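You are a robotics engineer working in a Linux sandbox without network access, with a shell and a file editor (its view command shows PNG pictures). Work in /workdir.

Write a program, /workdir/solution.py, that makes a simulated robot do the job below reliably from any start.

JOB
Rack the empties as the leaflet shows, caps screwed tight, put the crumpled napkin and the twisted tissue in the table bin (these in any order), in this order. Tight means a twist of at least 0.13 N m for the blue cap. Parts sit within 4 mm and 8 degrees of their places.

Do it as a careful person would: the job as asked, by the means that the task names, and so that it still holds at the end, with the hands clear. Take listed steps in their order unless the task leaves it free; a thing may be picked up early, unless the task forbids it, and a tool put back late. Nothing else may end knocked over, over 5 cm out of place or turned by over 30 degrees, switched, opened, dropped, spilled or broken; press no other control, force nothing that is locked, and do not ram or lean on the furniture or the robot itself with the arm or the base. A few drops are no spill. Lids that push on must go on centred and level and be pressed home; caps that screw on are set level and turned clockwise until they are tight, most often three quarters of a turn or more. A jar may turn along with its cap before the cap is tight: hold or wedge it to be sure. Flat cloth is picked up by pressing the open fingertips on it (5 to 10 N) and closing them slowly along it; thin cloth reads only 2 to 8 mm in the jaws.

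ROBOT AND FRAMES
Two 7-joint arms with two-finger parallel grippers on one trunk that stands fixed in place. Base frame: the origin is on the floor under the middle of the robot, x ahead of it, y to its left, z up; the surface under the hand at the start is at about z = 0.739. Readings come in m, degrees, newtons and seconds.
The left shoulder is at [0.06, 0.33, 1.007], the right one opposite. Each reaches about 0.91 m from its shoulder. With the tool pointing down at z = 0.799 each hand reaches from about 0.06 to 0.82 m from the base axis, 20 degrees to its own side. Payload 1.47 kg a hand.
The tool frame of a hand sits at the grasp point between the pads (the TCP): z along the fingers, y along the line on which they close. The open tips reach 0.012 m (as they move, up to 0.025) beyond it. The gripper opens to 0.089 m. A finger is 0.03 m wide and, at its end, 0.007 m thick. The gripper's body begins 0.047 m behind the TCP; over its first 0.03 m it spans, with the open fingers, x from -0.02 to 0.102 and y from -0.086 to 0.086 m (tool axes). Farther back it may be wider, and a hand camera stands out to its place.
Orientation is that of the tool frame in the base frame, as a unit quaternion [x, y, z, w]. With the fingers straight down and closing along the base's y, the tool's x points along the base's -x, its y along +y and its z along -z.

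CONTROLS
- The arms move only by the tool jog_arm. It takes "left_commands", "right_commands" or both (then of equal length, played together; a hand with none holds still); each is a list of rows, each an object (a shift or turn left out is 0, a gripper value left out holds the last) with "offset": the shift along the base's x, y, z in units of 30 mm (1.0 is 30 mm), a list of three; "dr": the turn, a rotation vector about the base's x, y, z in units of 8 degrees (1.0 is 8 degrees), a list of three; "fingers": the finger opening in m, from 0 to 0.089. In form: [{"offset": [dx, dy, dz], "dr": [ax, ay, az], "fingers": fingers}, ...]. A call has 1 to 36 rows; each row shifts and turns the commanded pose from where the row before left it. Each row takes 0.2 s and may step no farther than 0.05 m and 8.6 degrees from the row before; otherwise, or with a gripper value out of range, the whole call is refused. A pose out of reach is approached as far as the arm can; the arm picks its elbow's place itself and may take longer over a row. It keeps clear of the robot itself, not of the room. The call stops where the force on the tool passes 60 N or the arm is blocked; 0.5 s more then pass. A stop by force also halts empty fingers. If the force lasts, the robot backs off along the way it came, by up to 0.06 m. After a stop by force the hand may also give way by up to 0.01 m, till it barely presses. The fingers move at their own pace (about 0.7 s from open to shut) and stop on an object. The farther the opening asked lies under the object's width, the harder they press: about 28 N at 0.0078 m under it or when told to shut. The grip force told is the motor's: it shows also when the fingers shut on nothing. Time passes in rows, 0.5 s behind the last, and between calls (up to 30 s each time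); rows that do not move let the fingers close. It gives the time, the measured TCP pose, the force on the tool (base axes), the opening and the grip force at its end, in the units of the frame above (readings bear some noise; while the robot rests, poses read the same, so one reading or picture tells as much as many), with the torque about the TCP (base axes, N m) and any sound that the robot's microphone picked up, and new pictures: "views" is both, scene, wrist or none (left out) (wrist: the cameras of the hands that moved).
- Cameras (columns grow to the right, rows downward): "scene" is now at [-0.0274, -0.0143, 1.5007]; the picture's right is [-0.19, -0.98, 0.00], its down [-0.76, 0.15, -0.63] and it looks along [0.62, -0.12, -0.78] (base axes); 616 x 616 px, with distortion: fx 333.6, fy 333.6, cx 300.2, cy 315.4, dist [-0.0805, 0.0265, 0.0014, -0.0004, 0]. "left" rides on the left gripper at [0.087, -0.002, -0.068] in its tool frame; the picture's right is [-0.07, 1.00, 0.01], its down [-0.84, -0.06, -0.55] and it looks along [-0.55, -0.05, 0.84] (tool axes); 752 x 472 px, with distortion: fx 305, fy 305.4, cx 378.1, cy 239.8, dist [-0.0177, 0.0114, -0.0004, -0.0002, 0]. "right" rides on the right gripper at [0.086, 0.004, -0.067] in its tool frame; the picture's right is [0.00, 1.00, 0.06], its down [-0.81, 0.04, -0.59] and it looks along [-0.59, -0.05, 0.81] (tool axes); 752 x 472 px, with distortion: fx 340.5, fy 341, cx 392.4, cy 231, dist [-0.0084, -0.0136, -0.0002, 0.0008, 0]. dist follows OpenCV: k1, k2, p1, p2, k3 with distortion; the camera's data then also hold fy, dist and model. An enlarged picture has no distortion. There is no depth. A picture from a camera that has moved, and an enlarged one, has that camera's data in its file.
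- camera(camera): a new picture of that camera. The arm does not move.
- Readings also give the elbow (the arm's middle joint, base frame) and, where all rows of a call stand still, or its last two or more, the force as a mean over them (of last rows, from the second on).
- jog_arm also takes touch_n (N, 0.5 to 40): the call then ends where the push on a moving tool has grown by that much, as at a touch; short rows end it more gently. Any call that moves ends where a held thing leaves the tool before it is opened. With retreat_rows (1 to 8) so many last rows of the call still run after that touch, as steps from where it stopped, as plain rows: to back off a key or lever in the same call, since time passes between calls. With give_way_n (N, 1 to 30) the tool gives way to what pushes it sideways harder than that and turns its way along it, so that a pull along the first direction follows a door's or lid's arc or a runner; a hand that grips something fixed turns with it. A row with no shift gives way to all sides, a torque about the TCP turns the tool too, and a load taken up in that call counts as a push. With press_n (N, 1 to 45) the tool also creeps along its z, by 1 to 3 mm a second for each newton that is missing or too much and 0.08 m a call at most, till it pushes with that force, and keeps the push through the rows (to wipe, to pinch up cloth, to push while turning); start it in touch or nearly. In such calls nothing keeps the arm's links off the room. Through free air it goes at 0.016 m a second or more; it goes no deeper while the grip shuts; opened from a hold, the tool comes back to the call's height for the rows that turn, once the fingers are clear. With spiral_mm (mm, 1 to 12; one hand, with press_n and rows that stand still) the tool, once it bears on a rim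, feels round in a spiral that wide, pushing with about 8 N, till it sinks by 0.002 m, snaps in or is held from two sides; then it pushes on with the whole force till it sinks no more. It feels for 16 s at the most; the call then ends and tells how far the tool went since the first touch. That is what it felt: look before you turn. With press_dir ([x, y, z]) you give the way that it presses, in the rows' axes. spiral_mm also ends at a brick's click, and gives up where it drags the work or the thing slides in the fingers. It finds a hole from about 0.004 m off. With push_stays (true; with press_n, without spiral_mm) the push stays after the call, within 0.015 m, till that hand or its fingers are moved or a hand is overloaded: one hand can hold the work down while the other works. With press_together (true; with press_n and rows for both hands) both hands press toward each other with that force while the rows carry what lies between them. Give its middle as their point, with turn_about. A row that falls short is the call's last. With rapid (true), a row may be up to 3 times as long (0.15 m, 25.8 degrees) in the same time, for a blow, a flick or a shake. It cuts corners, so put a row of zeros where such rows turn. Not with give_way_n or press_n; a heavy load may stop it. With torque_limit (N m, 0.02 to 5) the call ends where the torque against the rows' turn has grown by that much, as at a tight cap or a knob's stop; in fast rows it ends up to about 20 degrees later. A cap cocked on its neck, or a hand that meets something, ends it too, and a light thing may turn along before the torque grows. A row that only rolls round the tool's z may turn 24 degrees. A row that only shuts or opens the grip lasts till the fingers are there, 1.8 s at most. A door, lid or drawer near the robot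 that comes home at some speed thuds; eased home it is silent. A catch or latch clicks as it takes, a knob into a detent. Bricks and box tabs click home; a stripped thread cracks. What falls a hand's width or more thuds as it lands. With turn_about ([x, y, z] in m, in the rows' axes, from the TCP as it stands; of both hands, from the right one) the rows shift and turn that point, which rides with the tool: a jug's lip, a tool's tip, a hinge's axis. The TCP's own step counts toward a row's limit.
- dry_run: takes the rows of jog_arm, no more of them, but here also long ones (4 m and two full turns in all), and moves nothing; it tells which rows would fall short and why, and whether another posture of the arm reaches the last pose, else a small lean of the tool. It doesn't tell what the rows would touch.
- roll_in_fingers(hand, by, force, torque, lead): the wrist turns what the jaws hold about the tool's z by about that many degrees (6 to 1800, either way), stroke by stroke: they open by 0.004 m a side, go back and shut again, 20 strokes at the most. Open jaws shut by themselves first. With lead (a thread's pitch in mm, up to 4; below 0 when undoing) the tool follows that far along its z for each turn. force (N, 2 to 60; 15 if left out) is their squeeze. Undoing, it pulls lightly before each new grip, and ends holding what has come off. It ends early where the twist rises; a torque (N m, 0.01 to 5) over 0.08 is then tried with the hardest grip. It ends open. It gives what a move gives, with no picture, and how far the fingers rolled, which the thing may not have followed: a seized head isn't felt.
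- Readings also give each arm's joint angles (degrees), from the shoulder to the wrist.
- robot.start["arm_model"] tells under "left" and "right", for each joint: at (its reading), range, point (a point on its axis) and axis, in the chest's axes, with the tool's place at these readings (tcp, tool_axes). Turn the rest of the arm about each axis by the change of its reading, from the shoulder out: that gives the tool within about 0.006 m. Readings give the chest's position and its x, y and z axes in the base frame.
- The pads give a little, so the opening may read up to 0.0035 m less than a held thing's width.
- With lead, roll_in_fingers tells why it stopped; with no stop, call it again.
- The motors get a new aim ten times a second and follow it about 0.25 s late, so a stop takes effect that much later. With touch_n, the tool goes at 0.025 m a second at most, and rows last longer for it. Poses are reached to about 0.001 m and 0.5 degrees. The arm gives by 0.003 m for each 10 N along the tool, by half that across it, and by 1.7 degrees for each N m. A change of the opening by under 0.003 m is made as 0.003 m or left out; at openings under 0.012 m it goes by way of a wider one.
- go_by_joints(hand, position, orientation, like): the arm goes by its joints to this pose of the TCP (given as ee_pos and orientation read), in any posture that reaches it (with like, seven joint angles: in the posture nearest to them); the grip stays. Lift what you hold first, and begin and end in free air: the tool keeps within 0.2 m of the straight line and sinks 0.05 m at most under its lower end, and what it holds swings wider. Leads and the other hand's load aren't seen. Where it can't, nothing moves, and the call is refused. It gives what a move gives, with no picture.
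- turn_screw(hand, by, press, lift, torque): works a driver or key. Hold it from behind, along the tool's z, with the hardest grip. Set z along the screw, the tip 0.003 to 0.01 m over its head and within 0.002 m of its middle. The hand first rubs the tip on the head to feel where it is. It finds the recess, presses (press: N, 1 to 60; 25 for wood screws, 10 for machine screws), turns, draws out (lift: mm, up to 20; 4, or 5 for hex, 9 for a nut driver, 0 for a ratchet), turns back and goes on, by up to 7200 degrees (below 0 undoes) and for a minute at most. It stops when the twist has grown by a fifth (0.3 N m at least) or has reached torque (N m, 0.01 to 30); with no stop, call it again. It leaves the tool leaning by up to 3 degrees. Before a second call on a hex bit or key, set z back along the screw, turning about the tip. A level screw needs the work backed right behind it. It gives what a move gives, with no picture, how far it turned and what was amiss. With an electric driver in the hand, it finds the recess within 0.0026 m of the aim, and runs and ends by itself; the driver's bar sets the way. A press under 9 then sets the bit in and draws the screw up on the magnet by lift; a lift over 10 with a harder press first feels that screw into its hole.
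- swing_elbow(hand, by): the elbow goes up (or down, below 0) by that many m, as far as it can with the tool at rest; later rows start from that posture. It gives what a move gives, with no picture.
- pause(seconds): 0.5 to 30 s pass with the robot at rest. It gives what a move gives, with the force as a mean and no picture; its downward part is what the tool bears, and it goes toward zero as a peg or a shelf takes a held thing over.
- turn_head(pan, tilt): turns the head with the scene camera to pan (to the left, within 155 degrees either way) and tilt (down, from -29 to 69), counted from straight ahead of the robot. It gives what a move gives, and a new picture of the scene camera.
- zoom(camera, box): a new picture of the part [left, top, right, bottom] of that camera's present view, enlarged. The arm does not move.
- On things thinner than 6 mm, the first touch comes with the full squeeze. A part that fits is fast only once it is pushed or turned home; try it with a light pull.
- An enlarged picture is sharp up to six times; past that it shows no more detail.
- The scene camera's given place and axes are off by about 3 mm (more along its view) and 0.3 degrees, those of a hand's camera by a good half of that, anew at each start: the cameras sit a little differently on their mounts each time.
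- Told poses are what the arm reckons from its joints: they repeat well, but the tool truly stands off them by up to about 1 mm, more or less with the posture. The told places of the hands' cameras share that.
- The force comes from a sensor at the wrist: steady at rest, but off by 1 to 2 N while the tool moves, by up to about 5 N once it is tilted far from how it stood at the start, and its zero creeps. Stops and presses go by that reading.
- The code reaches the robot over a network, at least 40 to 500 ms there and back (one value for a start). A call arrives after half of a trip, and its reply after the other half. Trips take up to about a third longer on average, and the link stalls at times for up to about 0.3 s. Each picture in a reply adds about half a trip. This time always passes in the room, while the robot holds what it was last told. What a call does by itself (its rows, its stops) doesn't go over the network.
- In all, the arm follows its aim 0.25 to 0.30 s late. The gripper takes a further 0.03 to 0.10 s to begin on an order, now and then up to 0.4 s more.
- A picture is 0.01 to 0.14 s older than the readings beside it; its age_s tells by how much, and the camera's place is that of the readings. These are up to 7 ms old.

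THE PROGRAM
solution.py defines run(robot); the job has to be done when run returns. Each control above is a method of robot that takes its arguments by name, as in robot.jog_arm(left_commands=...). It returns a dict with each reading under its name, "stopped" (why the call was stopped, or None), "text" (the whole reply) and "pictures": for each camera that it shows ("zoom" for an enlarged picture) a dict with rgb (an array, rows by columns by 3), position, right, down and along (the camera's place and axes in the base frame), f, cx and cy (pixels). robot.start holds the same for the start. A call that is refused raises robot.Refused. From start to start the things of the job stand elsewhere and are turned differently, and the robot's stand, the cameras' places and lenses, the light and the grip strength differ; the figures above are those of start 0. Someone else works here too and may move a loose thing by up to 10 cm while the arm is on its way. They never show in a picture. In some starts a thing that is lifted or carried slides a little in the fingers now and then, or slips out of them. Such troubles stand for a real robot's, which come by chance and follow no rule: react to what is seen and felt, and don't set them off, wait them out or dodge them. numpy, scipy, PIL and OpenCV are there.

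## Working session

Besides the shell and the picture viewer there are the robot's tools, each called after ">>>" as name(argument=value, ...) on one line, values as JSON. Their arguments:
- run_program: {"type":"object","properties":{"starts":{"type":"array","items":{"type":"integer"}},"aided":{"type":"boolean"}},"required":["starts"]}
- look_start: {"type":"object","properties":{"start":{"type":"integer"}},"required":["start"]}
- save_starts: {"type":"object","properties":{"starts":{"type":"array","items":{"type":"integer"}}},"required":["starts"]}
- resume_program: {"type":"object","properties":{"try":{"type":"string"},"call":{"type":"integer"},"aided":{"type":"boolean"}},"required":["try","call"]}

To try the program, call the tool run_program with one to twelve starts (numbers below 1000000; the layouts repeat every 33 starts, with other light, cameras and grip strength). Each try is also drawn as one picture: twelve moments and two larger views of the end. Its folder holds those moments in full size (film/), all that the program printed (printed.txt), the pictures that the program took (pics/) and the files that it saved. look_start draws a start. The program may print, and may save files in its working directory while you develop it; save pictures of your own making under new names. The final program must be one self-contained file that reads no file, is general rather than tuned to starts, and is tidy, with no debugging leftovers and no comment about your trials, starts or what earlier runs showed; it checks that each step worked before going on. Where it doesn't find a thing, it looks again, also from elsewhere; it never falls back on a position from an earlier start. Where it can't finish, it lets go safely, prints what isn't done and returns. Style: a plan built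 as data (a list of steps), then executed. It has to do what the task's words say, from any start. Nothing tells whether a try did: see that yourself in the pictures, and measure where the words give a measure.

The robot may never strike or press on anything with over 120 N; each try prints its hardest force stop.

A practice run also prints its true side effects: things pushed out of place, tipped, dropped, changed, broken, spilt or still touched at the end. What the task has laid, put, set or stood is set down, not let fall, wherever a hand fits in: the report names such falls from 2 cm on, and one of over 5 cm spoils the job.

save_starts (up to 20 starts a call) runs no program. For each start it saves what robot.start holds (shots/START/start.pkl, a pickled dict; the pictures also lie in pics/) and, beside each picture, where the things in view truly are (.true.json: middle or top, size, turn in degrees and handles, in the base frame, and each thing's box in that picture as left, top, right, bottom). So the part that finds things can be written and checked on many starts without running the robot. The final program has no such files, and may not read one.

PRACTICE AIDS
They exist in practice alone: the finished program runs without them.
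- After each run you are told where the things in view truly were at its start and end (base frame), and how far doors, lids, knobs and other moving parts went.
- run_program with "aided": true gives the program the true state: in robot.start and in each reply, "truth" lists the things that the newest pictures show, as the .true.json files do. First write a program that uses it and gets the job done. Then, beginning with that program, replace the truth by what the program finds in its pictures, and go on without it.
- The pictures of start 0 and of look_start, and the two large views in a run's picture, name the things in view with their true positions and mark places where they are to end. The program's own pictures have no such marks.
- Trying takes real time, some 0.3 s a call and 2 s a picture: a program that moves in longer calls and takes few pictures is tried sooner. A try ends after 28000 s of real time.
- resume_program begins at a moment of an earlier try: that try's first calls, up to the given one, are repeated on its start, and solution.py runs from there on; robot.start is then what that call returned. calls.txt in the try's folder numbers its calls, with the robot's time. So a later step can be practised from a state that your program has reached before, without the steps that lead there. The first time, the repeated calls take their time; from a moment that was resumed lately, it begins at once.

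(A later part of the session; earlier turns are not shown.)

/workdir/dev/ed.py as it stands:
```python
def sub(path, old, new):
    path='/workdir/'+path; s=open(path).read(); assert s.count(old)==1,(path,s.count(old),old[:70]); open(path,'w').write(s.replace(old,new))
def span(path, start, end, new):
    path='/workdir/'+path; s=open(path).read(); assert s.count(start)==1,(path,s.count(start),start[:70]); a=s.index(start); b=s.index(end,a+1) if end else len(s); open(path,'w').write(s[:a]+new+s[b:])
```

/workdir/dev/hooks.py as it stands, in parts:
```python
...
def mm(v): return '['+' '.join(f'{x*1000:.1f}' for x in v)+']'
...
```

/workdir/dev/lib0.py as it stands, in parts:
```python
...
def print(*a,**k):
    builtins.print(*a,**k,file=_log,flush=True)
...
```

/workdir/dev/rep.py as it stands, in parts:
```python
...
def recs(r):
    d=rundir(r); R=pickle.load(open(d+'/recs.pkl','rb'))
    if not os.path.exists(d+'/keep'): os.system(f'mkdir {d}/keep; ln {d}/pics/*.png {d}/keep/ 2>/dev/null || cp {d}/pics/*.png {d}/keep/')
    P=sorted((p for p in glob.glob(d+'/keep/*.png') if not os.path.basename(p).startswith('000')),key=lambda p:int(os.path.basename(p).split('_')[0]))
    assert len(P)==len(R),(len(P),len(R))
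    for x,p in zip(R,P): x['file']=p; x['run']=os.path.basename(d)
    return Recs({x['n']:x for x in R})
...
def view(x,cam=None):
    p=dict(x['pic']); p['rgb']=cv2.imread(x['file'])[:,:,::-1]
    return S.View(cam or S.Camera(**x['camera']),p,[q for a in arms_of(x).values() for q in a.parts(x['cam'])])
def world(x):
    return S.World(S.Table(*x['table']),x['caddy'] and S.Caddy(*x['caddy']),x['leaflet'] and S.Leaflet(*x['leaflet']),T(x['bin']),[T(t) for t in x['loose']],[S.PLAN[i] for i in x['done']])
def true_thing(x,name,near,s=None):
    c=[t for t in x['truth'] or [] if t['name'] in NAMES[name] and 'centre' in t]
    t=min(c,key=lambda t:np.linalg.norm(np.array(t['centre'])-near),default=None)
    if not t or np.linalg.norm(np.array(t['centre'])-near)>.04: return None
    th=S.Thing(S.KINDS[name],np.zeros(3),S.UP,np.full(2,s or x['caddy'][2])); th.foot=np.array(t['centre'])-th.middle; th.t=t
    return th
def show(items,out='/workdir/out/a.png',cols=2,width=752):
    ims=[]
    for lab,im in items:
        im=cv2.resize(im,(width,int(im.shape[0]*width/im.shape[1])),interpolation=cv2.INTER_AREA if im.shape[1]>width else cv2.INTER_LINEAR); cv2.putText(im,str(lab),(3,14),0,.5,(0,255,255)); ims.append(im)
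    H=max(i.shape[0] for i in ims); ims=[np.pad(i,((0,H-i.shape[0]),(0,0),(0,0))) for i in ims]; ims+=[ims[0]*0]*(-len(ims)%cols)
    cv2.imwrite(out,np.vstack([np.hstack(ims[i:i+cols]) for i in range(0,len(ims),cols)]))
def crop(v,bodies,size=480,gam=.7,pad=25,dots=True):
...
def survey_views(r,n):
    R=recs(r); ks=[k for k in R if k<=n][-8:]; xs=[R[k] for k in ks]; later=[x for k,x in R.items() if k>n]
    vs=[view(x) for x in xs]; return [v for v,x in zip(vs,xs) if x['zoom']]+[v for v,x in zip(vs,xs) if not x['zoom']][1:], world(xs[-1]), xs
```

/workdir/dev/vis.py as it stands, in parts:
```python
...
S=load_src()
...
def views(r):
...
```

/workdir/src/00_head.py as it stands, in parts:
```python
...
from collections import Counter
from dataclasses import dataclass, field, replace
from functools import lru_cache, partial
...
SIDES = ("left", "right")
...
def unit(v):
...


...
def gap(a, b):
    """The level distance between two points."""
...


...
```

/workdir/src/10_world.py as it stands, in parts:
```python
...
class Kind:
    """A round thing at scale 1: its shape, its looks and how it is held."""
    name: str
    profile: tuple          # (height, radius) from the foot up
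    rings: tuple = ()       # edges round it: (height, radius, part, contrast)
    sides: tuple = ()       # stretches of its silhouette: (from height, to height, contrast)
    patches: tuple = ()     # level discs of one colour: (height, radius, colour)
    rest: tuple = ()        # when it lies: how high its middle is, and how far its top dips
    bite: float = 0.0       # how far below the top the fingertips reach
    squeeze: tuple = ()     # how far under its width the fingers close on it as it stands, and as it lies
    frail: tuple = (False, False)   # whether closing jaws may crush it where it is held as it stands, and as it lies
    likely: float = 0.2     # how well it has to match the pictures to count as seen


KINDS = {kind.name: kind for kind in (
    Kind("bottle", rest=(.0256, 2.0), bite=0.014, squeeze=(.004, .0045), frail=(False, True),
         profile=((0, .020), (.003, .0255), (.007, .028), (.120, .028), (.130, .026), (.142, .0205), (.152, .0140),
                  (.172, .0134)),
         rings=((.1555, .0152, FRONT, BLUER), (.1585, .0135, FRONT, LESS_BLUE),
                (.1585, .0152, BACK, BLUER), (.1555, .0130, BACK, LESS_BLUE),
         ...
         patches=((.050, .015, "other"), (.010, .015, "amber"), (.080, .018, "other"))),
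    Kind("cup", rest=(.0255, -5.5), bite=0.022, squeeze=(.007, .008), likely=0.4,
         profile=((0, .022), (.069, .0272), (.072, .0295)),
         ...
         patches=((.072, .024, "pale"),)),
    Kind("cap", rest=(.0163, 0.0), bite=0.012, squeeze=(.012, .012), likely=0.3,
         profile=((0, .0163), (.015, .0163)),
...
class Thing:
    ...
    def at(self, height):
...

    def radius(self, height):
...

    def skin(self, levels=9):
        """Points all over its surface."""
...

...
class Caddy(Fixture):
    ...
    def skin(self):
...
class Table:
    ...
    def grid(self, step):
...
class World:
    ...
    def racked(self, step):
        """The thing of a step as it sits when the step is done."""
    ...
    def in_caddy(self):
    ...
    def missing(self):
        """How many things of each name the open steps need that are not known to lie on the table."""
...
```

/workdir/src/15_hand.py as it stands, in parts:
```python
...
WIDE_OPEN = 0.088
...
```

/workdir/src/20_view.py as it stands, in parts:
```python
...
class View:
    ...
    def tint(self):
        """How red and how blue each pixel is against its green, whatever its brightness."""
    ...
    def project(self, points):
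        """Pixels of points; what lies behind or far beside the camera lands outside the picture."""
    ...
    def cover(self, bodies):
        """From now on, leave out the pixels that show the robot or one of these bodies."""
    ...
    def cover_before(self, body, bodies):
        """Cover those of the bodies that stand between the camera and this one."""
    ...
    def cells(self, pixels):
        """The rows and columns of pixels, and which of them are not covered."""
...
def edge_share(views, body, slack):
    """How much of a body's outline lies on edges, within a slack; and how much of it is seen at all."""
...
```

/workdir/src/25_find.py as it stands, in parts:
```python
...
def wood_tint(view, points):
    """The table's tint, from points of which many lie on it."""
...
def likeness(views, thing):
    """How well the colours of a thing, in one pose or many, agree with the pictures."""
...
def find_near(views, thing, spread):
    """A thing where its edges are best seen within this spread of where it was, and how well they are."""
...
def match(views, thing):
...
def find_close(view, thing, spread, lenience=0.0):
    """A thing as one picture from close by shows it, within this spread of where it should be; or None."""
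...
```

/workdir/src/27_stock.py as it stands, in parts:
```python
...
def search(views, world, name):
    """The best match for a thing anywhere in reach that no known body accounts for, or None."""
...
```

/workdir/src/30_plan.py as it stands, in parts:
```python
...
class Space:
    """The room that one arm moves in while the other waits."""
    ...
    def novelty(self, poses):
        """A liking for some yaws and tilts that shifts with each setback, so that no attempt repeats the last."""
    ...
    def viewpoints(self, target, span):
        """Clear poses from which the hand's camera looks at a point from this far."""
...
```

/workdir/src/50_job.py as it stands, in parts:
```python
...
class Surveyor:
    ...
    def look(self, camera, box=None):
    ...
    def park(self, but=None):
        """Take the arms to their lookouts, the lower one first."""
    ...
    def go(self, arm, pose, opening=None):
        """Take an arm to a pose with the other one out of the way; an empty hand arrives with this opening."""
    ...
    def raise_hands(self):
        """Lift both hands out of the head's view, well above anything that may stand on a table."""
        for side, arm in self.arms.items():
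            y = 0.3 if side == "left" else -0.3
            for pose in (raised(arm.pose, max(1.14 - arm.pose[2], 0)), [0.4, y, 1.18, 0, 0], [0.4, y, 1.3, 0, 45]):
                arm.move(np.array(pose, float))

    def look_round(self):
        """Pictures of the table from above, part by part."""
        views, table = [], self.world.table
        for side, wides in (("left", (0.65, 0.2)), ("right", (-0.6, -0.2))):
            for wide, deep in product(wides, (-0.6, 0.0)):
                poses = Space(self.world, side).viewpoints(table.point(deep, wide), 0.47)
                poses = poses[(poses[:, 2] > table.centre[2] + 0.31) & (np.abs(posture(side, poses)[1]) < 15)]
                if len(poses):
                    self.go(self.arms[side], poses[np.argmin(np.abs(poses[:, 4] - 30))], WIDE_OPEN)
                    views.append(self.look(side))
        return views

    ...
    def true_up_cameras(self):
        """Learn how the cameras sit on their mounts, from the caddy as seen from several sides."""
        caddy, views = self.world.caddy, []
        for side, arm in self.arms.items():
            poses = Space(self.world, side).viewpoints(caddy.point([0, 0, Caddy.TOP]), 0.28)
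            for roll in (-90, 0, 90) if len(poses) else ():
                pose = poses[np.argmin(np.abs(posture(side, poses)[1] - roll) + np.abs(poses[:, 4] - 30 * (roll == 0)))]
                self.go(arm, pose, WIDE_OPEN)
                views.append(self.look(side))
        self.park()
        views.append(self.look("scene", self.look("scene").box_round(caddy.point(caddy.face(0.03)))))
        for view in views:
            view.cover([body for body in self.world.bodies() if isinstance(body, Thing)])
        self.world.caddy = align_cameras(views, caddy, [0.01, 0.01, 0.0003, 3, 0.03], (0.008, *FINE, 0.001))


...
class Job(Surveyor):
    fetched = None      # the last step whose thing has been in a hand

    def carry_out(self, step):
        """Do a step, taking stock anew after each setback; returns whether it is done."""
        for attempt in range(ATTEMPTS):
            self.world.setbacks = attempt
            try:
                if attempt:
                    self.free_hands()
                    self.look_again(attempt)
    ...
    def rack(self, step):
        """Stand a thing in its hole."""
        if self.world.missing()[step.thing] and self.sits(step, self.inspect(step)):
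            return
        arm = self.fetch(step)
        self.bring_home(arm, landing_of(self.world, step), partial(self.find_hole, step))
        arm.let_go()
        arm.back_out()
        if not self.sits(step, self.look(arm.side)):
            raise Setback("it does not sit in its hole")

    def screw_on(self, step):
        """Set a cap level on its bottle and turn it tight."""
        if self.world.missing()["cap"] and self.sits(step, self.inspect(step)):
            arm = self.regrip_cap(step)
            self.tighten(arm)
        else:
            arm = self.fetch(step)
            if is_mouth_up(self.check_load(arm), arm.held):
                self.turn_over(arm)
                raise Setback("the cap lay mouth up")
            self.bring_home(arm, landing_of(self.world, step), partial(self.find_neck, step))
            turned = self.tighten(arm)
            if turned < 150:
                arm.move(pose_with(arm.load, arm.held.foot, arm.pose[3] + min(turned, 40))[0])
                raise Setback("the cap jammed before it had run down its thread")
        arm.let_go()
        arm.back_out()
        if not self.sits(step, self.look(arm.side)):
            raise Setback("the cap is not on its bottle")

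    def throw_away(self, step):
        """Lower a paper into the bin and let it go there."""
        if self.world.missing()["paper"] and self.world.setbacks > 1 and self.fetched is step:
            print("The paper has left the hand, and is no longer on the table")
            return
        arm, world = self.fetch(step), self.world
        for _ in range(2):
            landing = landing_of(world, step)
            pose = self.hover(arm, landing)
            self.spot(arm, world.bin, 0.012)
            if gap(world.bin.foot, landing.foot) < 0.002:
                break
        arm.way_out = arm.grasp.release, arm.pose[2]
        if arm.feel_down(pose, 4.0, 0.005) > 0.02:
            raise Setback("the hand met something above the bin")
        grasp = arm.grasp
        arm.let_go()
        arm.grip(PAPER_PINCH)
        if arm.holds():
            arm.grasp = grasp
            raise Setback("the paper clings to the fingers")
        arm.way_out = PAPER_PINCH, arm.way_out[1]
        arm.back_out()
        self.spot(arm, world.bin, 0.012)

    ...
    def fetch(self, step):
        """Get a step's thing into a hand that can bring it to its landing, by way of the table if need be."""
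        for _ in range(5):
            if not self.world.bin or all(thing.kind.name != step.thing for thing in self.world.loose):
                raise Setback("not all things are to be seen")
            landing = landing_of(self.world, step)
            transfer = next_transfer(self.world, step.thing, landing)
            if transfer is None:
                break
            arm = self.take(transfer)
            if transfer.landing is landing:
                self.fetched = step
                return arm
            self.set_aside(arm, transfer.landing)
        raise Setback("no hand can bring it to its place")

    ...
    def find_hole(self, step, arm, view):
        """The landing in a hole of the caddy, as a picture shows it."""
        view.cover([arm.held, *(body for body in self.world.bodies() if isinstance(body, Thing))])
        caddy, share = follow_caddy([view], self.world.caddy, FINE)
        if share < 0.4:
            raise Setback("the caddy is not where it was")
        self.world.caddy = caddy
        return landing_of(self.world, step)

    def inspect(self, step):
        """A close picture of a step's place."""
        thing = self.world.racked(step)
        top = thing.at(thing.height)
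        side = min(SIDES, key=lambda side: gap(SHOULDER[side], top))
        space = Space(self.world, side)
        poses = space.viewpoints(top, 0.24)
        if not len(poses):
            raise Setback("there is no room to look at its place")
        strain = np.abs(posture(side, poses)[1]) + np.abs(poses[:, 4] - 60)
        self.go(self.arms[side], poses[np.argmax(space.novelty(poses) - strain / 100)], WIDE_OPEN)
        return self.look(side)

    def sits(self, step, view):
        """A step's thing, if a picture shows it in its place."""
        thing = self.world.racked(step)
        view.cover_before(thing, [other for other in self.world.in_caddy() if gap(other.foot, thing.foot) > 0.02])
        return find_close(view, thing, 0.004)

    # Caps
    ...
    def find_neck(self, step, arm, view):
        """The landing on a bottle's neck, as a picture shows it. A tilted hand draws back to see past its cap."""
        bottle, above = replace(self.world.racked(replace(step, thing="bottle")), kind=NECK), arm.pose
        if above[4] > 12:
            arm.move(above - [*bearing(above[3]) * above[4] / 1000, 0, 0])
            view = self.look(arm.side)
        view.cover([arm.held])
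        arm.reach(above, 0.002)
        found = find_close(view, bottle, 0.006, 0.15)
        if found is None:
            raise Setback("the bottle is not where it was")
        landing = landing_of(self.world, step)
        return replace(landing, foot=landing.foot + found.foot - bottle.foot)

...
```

```bash
cd /workdir/dev; ./build final >/dev/null; cat > t_sits.py <<'E'
from rep import *
import collections
out=collections.defaultdict(list)
for r in sys.argv[1:]:
    R=recs(r)
    for n,x in R.items():
        if x['cam']=='scene' or x['zoom'] or not x['caddy'] or x['loads'][x['cam']] or not x['truth'] or x['camera']['wood'] is None: continue
        w=world(x); v=None
        for st in S.PLAN:
            if not st.hole: continue
            th=w.racked(st); top=th.at(th.height); o=np.array(x['pic']['position']); d=top-o
            if np.linalg.norm(d)>.33 or S.unit(d)@x['pic']['along']<.85: continue
            t=true_thing(x,st.thing,th.middle); there=bool(t and np.linalg.norm(t.middle-th.middle)<.006)
            if not there and st in w.done: continue
            v=v or view(x); v.cover_before(th,[b for b in w.in_caddy() if S.gap(b.foot,th.foot)>.02])
            f,q=S.find_near([v],th,.004)
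            print(st.thing,int(there),f'{q:.2f} {S.likeness([v],f):.2f} {S.match([v],f):.2f}',r,n,flush=True)
E
nproc; (for r in 036_start34 036_start44 036_start46 036_start47 036_start49 036_start52 024_start42 024_start50 024_start51 021_start40 021_start41 021_start48; do echo $r; done) | xargs -P 4 -n1 python t_sits.py > /tmp/sits.txt 2>/tmp/err.txt; tail -2 /tmp/err.txt; python - <<'E'
import numpy as np,collections
D=collections.defaultdict(list)
for l in open('/tmp/sits.txt'):
    w=l.split(); D[w[0],w[1]].append(list(map(float,w[2:5])))
for k in sorted(D):
    a=np.array(D[k]); ps=[0,5,50] if k[1]=='1' else [50,95,100]
    print(k,len(a),'q',np.percentile(a[:,0],ps).round(2),'like',np.percentile(a[:,1],ps).round(2),'match',np.percentile(a[:,2],ps).round(2))
E
```

```text
2
('bottle', '0') 101 q [0.12 0.18 0.22] like [0.   0.01 0.03] match [0.   0.02 0.03]
('bottle', '1') 80 q [0.25 0.32 0.45] like [0.   0.02 0.13] match [0.   0.07 0.19]
('can', '0') 76 q [0.24 0.34 0.4 ] like [0. 0. 0.] match [0. 0. 0.]
('can', '1') 14 q [0.57 0.6  0.76] like [0.   0.   0.11] match [0.   0.   0.26]
('cap', '0') 140 q [0.17 0.51 0.57] like [0.   0.14 0.41] match [0.   0.22 0.42]
('cap', '1') 39 q [0.   0.72 0.81] like [0.   0.33 0.79] match [0.   0.41 0.73]
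('cup', '0') 115 q [0.4  0.57 0.62] like [0.17 0.37 0.44] match [0.17 0.32 0.38]
('cup', '1') 12 q [0.69 0.71 0.8 ] like [0. 0. 0.] match [0. 0. 0.]
('glass', '0') 249 q [0.4  0.53 0.62] like [0.14 0.31 0.36] match [0.15 0.3  0.33]
('glass', '1') 44 q [0.   0.35 0.61] like [0.   0.   0.11] match [0.   0.   0.16]
```

```bash
cd /workdir/dev; python - <<'E'
from ed import *
sub('dev/t_sits.py','''            print(st.thing,int(there),f'{q:.2f} {S.likeness([v],f):.2f} {S.match([v],f):.2f}',r,n,flush=True)''','''            k=th.kind; up=replace(th,kind=replace(k,rings=tuple(g for g in k.rings if g[0]>.036),sides=tuple(g for g in k.sides if g[0]>.036))) if st.thing!='cap' else th
            f2,q2=S.find_near([v],up,.004); seen=S.edge_share([v],f2,.0005)[1]
            v.cover([b for b in w.in_caddy() if S.gap(b.foot,th.foot)>.02]); f3,q3=S.find_near([v],up,.004)
            if seen>.3 and not (st.thing=='bottle' and any(s.thing=='cap' and s.hole==st.hole for s in w.done)): print(st.thing,int(there),f'{q:.2f} {q2:.2f} {q3:.2f} {np.linalg.norm(d):.2f}',r,n,flush=True)''')
E
cat > sits.sh <<'F'
(for r in 036_start34 036_start44 036_start46 036_start47 036_start49 036_start52 024_start42 024_start50 024_start51 021_start40 021_start41 021_start48 $@; do echo $r; done) | xargs -P 2 -n1 python t_sits.py > /tmp/sits.txt 2>/tmp/err.txt; tail -2 /tmp/err.txt; python - <<'E'
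import numpy as np,collections
D=collections.defaultdict(list)
for l in open('/tmp/sits.txt'):
    w=l.split(); D[w[0],w[1],'near' if float(w[5])<.19 else 'far'].append(list(map(float,w[2:5])))
for k in sorted(D):
    a=np.array(D[k]); ps=[0,10,50] if k[1]=='1' else [50,95,100]
    print(*k,len(a),*(np.percentile(a[:,i],ps).round(2) for i in range(3)))
E
F
bash sits.sh
```

```text
bottle 0 far 18 [0.12 0.15 0.15] [0.07 0.12 0.12] [0.07 0.12 0.12]
bottle 0 near 74 [0.12 0.18 0.22] [0.08 0.16 0.21] [0.08 0.16 0.21]
bottle 1 far 6 [0.52 0.56 0.62] [0.55 0.6  0.65] [0.55 0.6  0.65]
bottle 1 near 55 [0.32 0.35 0.56] [0.3  0.33 0.58] [0.3  0.34 0.58]
can 0 far 59 [0.23 0.33 0.35] [0.14 0.25 0.4 ] [0.14 0.25 0.4 ]
can 0 near 13 [0.27 0.39 0.39] [0.18 0.3  0.31] [0.18 0.3  0.31]
can 1 near 14 [0.57 0.65 0.76] [0.6  0.71 0.78] [0.6  0.71 0.78]
cap 0 far 26 [0.23 0.55 0.55] [0.23 0.55 0.55] [0.23 0.55 0.55]
cap 0 near 102 [0.16 0.48 0.53] [0.16 0.48 0.53] [0.16 0.48 0.58]
cap 1 far 7 [0.73 0.74 0.81] [0.73 0.74 0.81] [0.73 0.74 0.78]
cap 1 near 30 [0.75 0.78 0.82] [0.75 0.78 0.82] [0.59 0.69 0.8 ]
cup 0 far 105 [0.4  0.58 0.62] [0.41 0.54 0.59] [0.41 0.54 0.59]
cup 0 near 6 [0.38 0.42 0.43] [0.35 0.39 0.39] [0.35 0.39 0.39]
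cup 1 near 12 [0.69 0.73 0.8 ] [0.81 0.81 0.85] [0.79 0.8  0.84]
glass 0 far 232 [0.4  0.53 0.62] [0.35 0.46 0.55] [0.35 0.46 0.55]
glass 0 near 2 [0.42 0.46 0.46] [0.32 0.36 0.37] [0.32 0.36 0.37]
glass 1 far 6 [0.36 0.38 0.46] [0.53 0.54 0.57] [0.27 0.4  0.57]
glass 1 near 29 [0.52 0.59 0.66] [0.42 0.53 0.74] [0.51 0.53 0.7 ]
```

```bash
cd /workdir/dev; python - <<'E'
from ed import *
sub('src/10_world.py','''    likely: float = 0.2     # how well it has to match the pictures to count as seen
''','''    likely: float = 0.2     # how well it has to match the pictures to count as seen on the table
    distinct: float = 0.48  # how much of its outline has to show to tell it from its empty place in the caddy
''')
sub('src/10_world.py','frail=(False, True),','frail=(False, True), distinct=0.3,')
sub('src/10_world.py','squeeze=(.007, .008), likely=0.4,','squeeze=(.007, .011), likely=0.4, distinct=0.64,')
sub('src/10_world.py','squeeze=(.012, .012), likely=0.3,','squeeze=(.012, .012), likely=0.3, distinct=0.62,')
sub('src/50_job.py','''        return find_close(view, thing, 0.004)
''','''        found, share = find_near([view], thing, 0.004)
        return found if share > thing.kind.distinct - 0.02 * self.world.setbacks else None

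    def is_there(self, step):
        """Whether a step's thing, brought to its place and not seen on the table since, has stayed there."""
        return self.brought is step and self.world.missing()[step.thing] and self.sits(step, self.inspect(step))
''')
sub('src/50_job.py','''        if self.world.missing()[step.thing] and self.sits(step, self.inspect(step)):
            return
''','''        if self.is_there(step):
            return
''')
sub('src/50_job.py','''        if self.world.missing()["cap"] and self.sits(step, self.inspect(step)):''','''        if self.is_there(step):''')
sub('src/50_job.py','''    fetched = None      # the last step whose thing has been in a hand
''','''    brought = None      # the last step whose thing has been brought to its place
''')
sub('src/50_job.py','''and self.fetched is step:''','''and self.brought is step:''')
sub('src/50_job.py','''                self.fetched = step
''','')
sub('src/50_job.py','''        arm, world = self.fetch(step), self.world
''','''        arm, world, self.brought = self.fetch(step), self.world, step
''')
sub('src/50_job.py','''        """The landing in a hole of the caddy, as a picture shows it."""
''','''        """The landing in a hole of the caddy, as a picture shows it."""
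        self.brought = step
''')
sub('src/50_job.py','''draws back to see past its cap."""
''','''draws back to see past its cap."""
        self.brought = step
''')
E
grep -n "fetched" ../src/*.py hooks.py exp/*.py; cat data.py | head -30; cat t_lycan.py | head -30; grep -n "cup" ../runs/022_start45/log.txt | head -20 | cut -c1-130
```

```text
import glob,pickle,numpy as np
def surveys():
    out={}
    for f in glob.glob('/workdir/runs/01[345]_*/survey.pkl'):
        k=int(f.split('start')[1].split('/')[0]); out[k%33]=(k,f)
    return dict(sorted(out.items()))
def load(layout):
    k,f=surveys()[layout]; rec=pickle.load(open(f,'rb'))
    import json
    T=[]
    lists=[t for t in rec['truth'] if t]+[rec['start_truth'] or []]+[json.load(open(g))['things'] for g in glob.glob(f'/workdir/shots/{layout}/pics/*.true.json')]
    for l in lists:
        for t in l:
            if 'centre' not in t: continue
            if not any(u['name']==t['name'] and np.hypot(u['centre'][0]-t['centre'][0],u['centre'][1]-t['centre'][1])<0.01 for u in T): T.append(t)
    rec['T']=T; rec['start']=k
    cap=[t for t in T if 'cap' in t['name']][0]; rec['z']=np.mean([t['foot_top_z'][0] for t in T if t['name'] in('blue cap','drained can','used tumbler','paper cup')])
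    rec['s']=np.mean([t['size'][2]/h for t in T for n,h in(('drained bottle',0.172),('drained can',0.134)) if t['name']==n])
    return rec
from rep import *
items=[]
for r,n in (('022_start43',140),('022_start44',199),('022_start45',237),('022_start45',770)):
    vs,w,xs=survey_views(r,n); w.loose=[t for t in w.loose if t.kind.name!='can']
    t=S.search(vs,w,'can'); tr=[q for q in (true_thing(x,'can',t.middle) for x in xs) if q][0]
    print(r,t.toppled,mm(t.middle-tr.t['centre']),round(S.match(vs,t),2),round(S.match(vs,S.refit(vs,S.shifted(t,np.array([0,0,180.])),S.FINE)),2))
    items.append((r,crop(max(vs,key=lambda v:v.sharpness(t.middle)*v.cells(v.project(t.skin()))[1].mean()**3),[t])))
    for m,x in recs(r).items():
        if m>n and x.get('tags',[[0]])[0][:2]==('spot','can') and np.linalg.norm(x['tags'][0][2]-t.middle)<.03 and n!=770:
            v=view(x); f,q=S.find_near([v],t,.024); print('   ',m,round(q,2),mm(f.middle-tr.t['centre']),f.axis@t.axis>0); items.append((m,crop(v,[f])))
show(items,cols=6,width=300)
2:[19]   survey  missing {} cup1 can3 bot2 bot3 pap6 pap1 cap1 cap0 gla2 gla1
7:[69]   survey  missing {} cup1 can1 bot2 bot1 pap7 pap1 cap1 cap0 gla1 gla2
19:[137]   survey  missing {} cup1 can0 bot2 bot1 pap7 pap1 cap0 gla1 gla2 cap1
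33:[206]   survey  missing {} cup1 can1 bot2 bot1 pap30 pap1 gla1 gla2 cap2 cap0
45:[237]   survey  missing {} cup1 bot2 bot1 pap1 gla1 gla2 cap2 cap0 can17 pap8
57:[275]   survey  missing {} cup1 bot2 bot1 pap1 gla2 cap2 cap0 can21 pap7 gla1
58:[282]   near cup q=0.72 err[0.8 -1.0 -0.3] tilt 0/0.0 moved [-0.0 -2.1]
59:[285]   near cup q=0.63 err[-0.8 1.6 -0.3] tilt 0/0.0 moved [-1.6 2.7]
61:[288]   load cup q=0.73 err[-1.3 -0.5 0.8] tilt 0/1.1 dfoot [0.9 0.3 0.3]
63:[298]   !!NEW paper cup (0.518 0.068 0.786) 49 86
65:[305]   search cup (0.549 0.031 0.783)  0.37
66:[305]   survey  missing {} bot2 bot1 pap0 gla2 cap2 cap0 can21 pap7 gla1 cup48
124:[461]   search cup (0.549 0.031 0.783)  0.38
125:[461]   survey {'thorough': False} missing {} pap0 gla2 cap0 can21 pap8 gla1 cap1 cup48
150:[545]   !!NEW paper cup (0.557 0.134 0.771) 84 16
187:[673]   search cup None  
188:[673]   survey {'thorough': False} missing {'cup': 1} pap0 gla2 can21 pap8 gla0 cap1
219:[770]   search cup None  
220:[770]   survey {'thorough': False} missing {'cup': 1} pap0 gla2 can1 pap7 gla1
225:[827]   search cup None  
```

```bash
cd /workdir/dev; ./build final >/dev/null; cat > t_lycup.py <<'E'
from rep import *
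items=[]
for r,n in (('022_start45',305),('022_start45',673)):
    vs,w,xs=survey_views(r,n); w.loose=[t for t in w.loose if t.kind.name!='cup']
    tr=[t for x in xs for t in x['truth'] if t['name']=='paper cup'][0]; print(tr)
    t=S.search(vs,w,'cup'); c=np.array(tr['centre'])
    print(t and (t.toppled,mm(t.middle-c),round(S.match(vs,t),2)))
    th=t or S.Thing(S.KINDS['cup'],c-[0,0,.036],S.UP,np.ones(2))
    for v in sorted(vs,key=lambda v:-v.cells(v.project(th.skin()))[1].mean())[:3]: items.append((n,crop(v,[th])))
show(items,cols=6,width=260)
E
python t_lycup.py; python - <<'E'
from rep import *
for r in '036_start34 036_start44 036_start46 036_start47 036_start49 036_start52 024_start42 024_start50 024_start51 021_start40 021_start41 021_start48'.split():
    vs,w,xs=survey_views(r,19); R=recs(r); x2=[x for n,x in R.items() if n>25][0]; w=world(x2); o=[]
    cup=[t for t in w.loose if t.kind.name=='cup'][0]
    for v,x in zip(vs,[x for x in xs if x['zoom']]):
        wood=S.wood_tint(v,w.table.grid(.02)); out=S.unit((v.origin-cup.foot)*[1,1,0]); p=cup.at(.03)+out*cup.radius(.03); c,sh=v.cells(v.project(p))
        if sh: o.append(f"{x['cam'][0]} {(v.tint[c]-wood).round(2)}")
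    print(r,'wood',wood.round(2),*o)
E
```

```text
{'name': 'paper cup', 'centre': [0.518, 0.068, 0.786], 'size': [0.063, 0.061, 0.078], 'yaw': -103.0, 'tilt': 49, 'foot_top_z': [0.729, 0.844]}
None
{'name': 'paper cup', 'centre': [0.557, 0.134, 0.771], 'size': [0.063, 0.061, 0.078], 'yaw': 93.0, 'tilt': 84, 'foot_top_z': [0.725, 0.818]}
None
036_start34 wood [0.67 0.08] s [ 0.03 -0.41] s [ 0.05 -0.46] l [-0.54 -0.09] r [ 0.14 -0.55]
036_start44 wood [0.62 0.  ] s [-0.05 -0.23] l [-0.34 -0.09] r [-0.05 -0.24]
036_start46 wood [ 0.42 -0.11] s [-0.01 -0.19] r [-0.12 -0.09]
036_start47 wood [ 0.51 -0.25] s [0.24 0.08] s [0.22 0.04] l [0.02 0.05] r [ 0.14 -0.  ]
036_start49 wood [0.62 0.07] s [ 0.22 -0.33] l [ 0.1  -0.17]
036_start52 wood [ 0.6  -0.29] s [ 0.12 -0.4 ] l [-0.11  0.03]
024_start42 wood [ 0.48 -0.02] s [ 0.3  -0.24] l [ 0.37 -0.18] r [ 0.13 -0.26]
024_start50 wood [ 0.67 -0.16] s [ 0.08 -0.44] l [ 0.03 -0.41] r [-0.06 -0.32]
024_start51 wood [ 0.59 -0.02] s [ 0.09 -0.35] l [-0.  -0.5] r [-0.1  -0.25]
021_start40 wood [ 0.67 -0.27] s [-0.09 -0.01] l [-0.22  0.1 ]
021_start41 wood [ 0.55 -0.1 ] s [ 0.08 -0.22] l [ 0.06 -0.1 ] r [ 0.06 -0.01]
021_start48 wood [ 0.6  -0.22] s [-0.09 -0.12] l [-0.23  0.09]
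```

View /workdir/out/a.png

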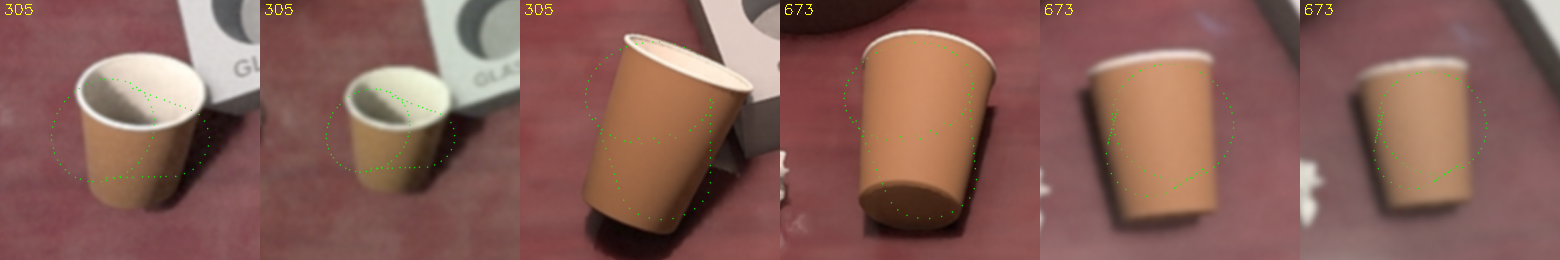

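```bash
cd /workdir; sed -n 66,95p src/15_hand.py; sed -n 1,176p src/30_plan.py | grep -n "def viewpoints" -A16;  grep -n "def novelty" -A32 src/30_plan.py; grep -n "pinch\|grip" dev/hooks.py; grep -B6 -m1 "fell short" runs/036_start46/moves.txt | sed 's/F \[.*\] w/w/' | cut -c1-190
```

```text
def to_base(poses, points):
    """Points of the tool frame in the base frame, for one pose or many."""
    return poses[..., None, :3] + points @ np.swapaxes(tool_axes(poses[..., 3], poses[..., 4]), -1, -2)


def posture(side, poses):
    """For the elbow-up arm at these poses: its slack in reaching them, the last joint's roll, elbow and wrist."""
    upper, lower = 0.2977, 0.3512
    axes = tool_axes(poses[..., 3], poses[..., 4])
    along, target = axes[..., 2], poses[..., :3] - SHOULDER[side]
    forearm = ahead = unit(target * [1, 1, 0])
    for _ in range(8):
        offset = unit(forearm - along * dot(forearm, along)[..., None])
        wrist = target - 0.247 * along - 0.076 * offset
        span = np.linalg.norm(wrist, axis=-1, keepdims=True)
        reach, out = np.clip(span, 0.1, upper + lower - 1e-4), unit(wrist * [1, 1, 0])
        bend = np.arccos((lower ** 2 + reach ** 2 - upper ** 2) / (2 * lower * reach))
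        slope = np.arccos(wrist[..., 2:] / span) + bend
        forearm = out * np.sin(slope + 0.2225) + UP * np.cos(slope + 0.2225)
    guess = poses[..., 3] - angle_of(target)
    roll = np.degrees(np.arctan2(dot(np.cross(axes[..., 0], offset), along), dot(offset, axes[..., 0])))
    roll = guess + wrap(roll - guess)
    slack = np.min([0.632 - span[..., 0], span[..., 0] - 0.27, dot(wrist, ahead) - 0.04,
                    (156 - np.abs(roll)) / 1000, (60 - np.abs(roll - guess)) / 1000,
                    (0.97 - dot(forearm, along)) / 2], axis=0)
    wrist = wrist + SHOULDER[side]
    return slack, roll, wrist - lower * (out * np.sin(slope) + UP * np.cos(slope)), wrist


103:    def viewpoints(self, target, span):
104-        """Clear poses from which the hand's camera looks at a point from this far."""
105-        yaw, tilt = (grid.ravel() for grid in np.meshgrid(ALL_ROUND, (0.0, 15.0, 30.0, 45.0, 60.0)))
106-        sight = np.array([0.087, 0.0, -0.068]) + span * np.array([-0.45, 0.0, 0.89])
107-        poses = self.windings(np.column_stack([target - tool_axes(yaw, tilt) @ sight, yaw, tilt]))
108-        return poses[(self.clearance(poses, WIDE_OPEN) >= FAR) & (posture(self.side, poses)[0] > 0)]
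109-
110-    def waypoints(self, start, goal, laden):
111-        """Poses that a route may turn at: above its ends, nearer to the shoulder and round about it."""
112-        shoulder, nodes = SHOULDER[self.side], [] if laden else [lookout(self.table, self.side)]
113-        tilts = {start[4], goal[4]} | (set() if laden else {20.0})
114-        for end in (start, goal):
115-            ahead, span = float(angle_of(end[:3] - shoulder)), gap(end, shoulder)
116-            places = [(0, min(span, most)) for most in (span, 0.60, 0.52, 0.42)] + [(-14, span), (14, span)]
117-            for (swing, reach), yaw, tilt, height in product(places, {start[3], goal[3], ahead}, tilts,
118-                                                             (0, 0.12, 0.19, 0.25, 0.32, 0.40)):
119-                x, y, _ = shoulder + reach * bearing(ahead + swing)
90:    def novelty(self, poses):
91-        """A liking for some yaws and tilts that shifts with each setback, so that no attempt repeats the last."""
92-        phases = np.radians(poses[:, 3:] * [1, 6] + self.setbacks * np.array([137, 100]))
93-        return 0.25 * min(self.setbacks, 4) * np.cos(phases).sum(1)
94-
95-    def best_pose(self, poses, opening, rise, between_fingers=None, least=TIGHT):
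96-        """The pose that is best come down on from this far above, and its merit."""
97-        poses = self.windings(poses)
98-        clear = self.column_clearance(poses, opening, rise, between_fingers)
99-        merit = np.interp(clear, [TIGHT, 0.007, 0.018], [-6, -2, 0]) - (posture(self.side, poses)[1] / 140) ** 2
100-        merit = np.where(clear >= least, merit + self.novelty(poses), -np.inf)
101-        return poses[np.argmax(merit)] if clear.max() >= least else None, merit.max()
102-
103-    def viewpoints(self, target, span):
104-        """Clear poses from which the hand's camera looks at a point from this far."""
105-        yaw, tilt = (grid.ravel() for grid in np.meshgrid(ALL_ROUND, (0.0, 15.0, 30.0, 45.0, 60.0)))
106-        sight = np.array([0.087, 0.0, -0.068]) + span * np.array([-0.45, 0.0, 0.89])
107-        poses = self.windings(np.column_stack([target - tool_axes(yaw, tilt) @ sight, yaw, tilt]))
108-        return poses[(self.clearance(poses, WIDE_OPEN) >= FAR) & (posture(self.side, poses)[0] > 0)]
109-
110-    def waypoints(self, start, goal, laden):
111-        """Poses that a route may turn at: above its ends, nearer to the shoulder and round about it."""
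112-        shoulder, nodes = SHOULDER[self.side], [] if laden else [lookout(self.table, self.side)]
113-        tilts = {start[4], goal[4]} | (set() if laden else {20.0})
114-        for end in (start, goal):
115-            ahead, span = float(angle_of(end[:3] - shoulder)), gap(end, shoulder)
116-            places = [(0, min(span, most)) for most in (span, 0.60, 0.52, 0.42)] + [(-14, span), (14, span)]
117-            for (swing, reach), yaw, tilt, height in product(places, {start[3], goal[3], ahead}, tilts,
118-                                                             (0, 0.12, 0.19, 0.25, 0.32, 0.40)):
119-                x, y, _ = shoulder + reach * bearing(ahead + swing)
120-                nodes.append([x, y, max(end[2], self.table.centre[2] + height), yaw, tilt])
121-        return np.unique(np.round(nodes, 4), axis=0)
122-
52:        builtins.print(f'[{st["n"]}] {r["clock"]}',h[0],control if control!='jog_arm' else f'{len(rows)}r',opt or '',ps(a.pose),'F',r[h+'_ft_force'],'T',r[h+'_torque'],'w',r[h+'_grip_width'],r[h+'_finger_force'],'q',np.round(r[h+'_joint angles']).astype(int).tolist(),(r['stopped'] or '')[:90],' | '.join(extra)[:300],file=fc,flush=True)
89:    after(A,'grip',lambda r,a,w:log(f'  grip {w*1000:.1f} -> {a.opening*1000:.1f} {a.read("finger_force")}N') if a.way_out and not a.grasp and w<a.way_out[0]-0.004 else None)
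[34] 81.5 l swing_elbow  (0.469 -0.070 1.147 -62 63) w 0.0887 0.1 q [94, -20, -44, 130, 40, 4, -57]  
[35] 83.3 l 5r  (0.530 -0.170 1.071 -76 62) w 0.0887 0.0 q [166, -28, -112, 107, 41, 11, -75]  
[36] 84.3 l swing_elbow  (0.530 -0.170 1.071 -76 62) w 0.0887 0.0 q [170, -25, -117, 106, 50, 14, -81]  
[37] 86.0 l 5r  (0.575 -0.248 1.012 -87 60) w 0.0887 0.0 q [175, -74, -98, 78, -47, 29, -31]  left hand out of reach, approached as far as the arm can: row 4 (row 4: joint 1 at its end (1 is
[38] 86.8 l 2r  (0.576 -0.248 1.012 -87 60) w 0.0887 0.1 q [175, -77, -95, 78, -52, 31, -29]  left hand out of reach, approached as far as the arm can: row 1 (row 1: joint 1 at its end (1 is
[39] 87.7 l 2r  (0.577 -0.247 1.011 -87 60) w 0.0887 0.2 q [175, -77, -95, 78, -52, 31, -29]  left hand out of reach, approached as far as the arm can: row 1 (row 1: joint 1 at its end (1 is
[39] >> get bearings: the left arm fell short of its aim
```

```bash
cd /workdir/dev; python - <<'E'
from ed import *
sub('src/50_job.py','''                self.go(arm, pose, WIDE_OPEN)
                views.append(self.look(side))
        self.park()''','''                views.append(self.look_from(side, pose))
        self.park()''')
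sub('src/50_job.py','''                    self.go(self.arms[side], poses[np.argmin(np.abs(poses[:, 4] - 30))], WIDE_OPEN)
                    views.append(self.look(side))
''','''                    views.append(self.look_from(side, poses[np.argmin(np.abs(poses[:, 4] - 30))]))
''')
sub('src/50_job.py','''        self.go(self.arms[side], poses[np.argmax(space.novelty(poses) - strain / 100)], WIDE_OPEN)
        return self.look(side)
''','''        return self.look_from(side, poses[np.argmax(space.novelty(poses) - strain / 100)])
''')
sub('src/50_job.py','''    def look_round(self):''','''    def look_from(self, side, pose):
        """A picture by a hand's camera from a pose, or from as near to it as the arm gets."""
        with suppress(Setback):
            self.go(self.arms[side], pose, WIDE_OPEN)
        return self.look(side)

    def look_round(self):''')
sub('src/50_job.py','''        for side, arm in self.arms.items():
            poses = Space(self.world, side).viewpoints(caddy''','''        for side in SIDES:
            poses = Space(self.world, side).viewpoints(caddy''')
sub('src/00_head.py','from dataclasses','from contextlib import suppress\nfrom dataclasses')
E
cat flags; ./build; cat sum
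```

```text
2149 solution.py
#!/usr/bin/env python3
import sys,glob,re
for d in sorted(sum((glob.glob(f'/workdir/runs/{a}*') for a in sys.argv[1:]),[]),key=lambda d:(d[:17],len(d),d)):
    o=[]
    for l in open(d+'/log.txt'):
        w=l.split()
        if len(w)<2: continue
        if w[1]=='transfer': o.append('|'+(w[3][:3]+w[2][0]+w[5][:-2] if len(w)>4 else 'NONE'))
        elif w[1]=='grip' and 0.4<float(w[-1][:-1])<15: o.append('g'+w[-1][:-1])
        elif w[1]=='down' and not -3<float(w[3])<7 and not (o and [x for x in o if x[0]=='|'][-1:] and [x for x in o if x[0]=='|'][-1].startswith('|cap') and float(w[3])<11): o.append('d'+w[3])
        elif w[1]=='near' and float(w[3][2:])<.56 and not(w[2]=='bottle' and 'tilt 9' in l): o.append(f'q{w[0]}{w[2]}{w[3][3:]}')
        elif w[1]=='mouth': o.append('m'+w[3])
        elif w[1]=='twist': o.append('t'+w[2].split('/')[0]+'!') if w[6]=='True' else None
        elif w[1]=='TEXT': o.append('<'+' '.join(w[2:])[:40]+'>')
        elif w[1]=='>>' and w[2]!='Done:': o.append('\n   '+l.strip()[:110]+'\n   ')
        elif w[1]=='load' and (m:=re.search(r'err\[(.*?)\].*dfoot \[(.*?)\]',l)):
            e,f=(max(abs(float(x)) for x in g.split()) for g in m.groups())
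            if e>3 or f>6: o.append(f'L{w[0]}e{e:.0f}f{f:.0f}')
        elif w[1]=='END': o.append(' '.join(w[6:]))
        elif 'Error' in l: o.append(l)
    print(d.split('/')[-1],' '.join(o))
```

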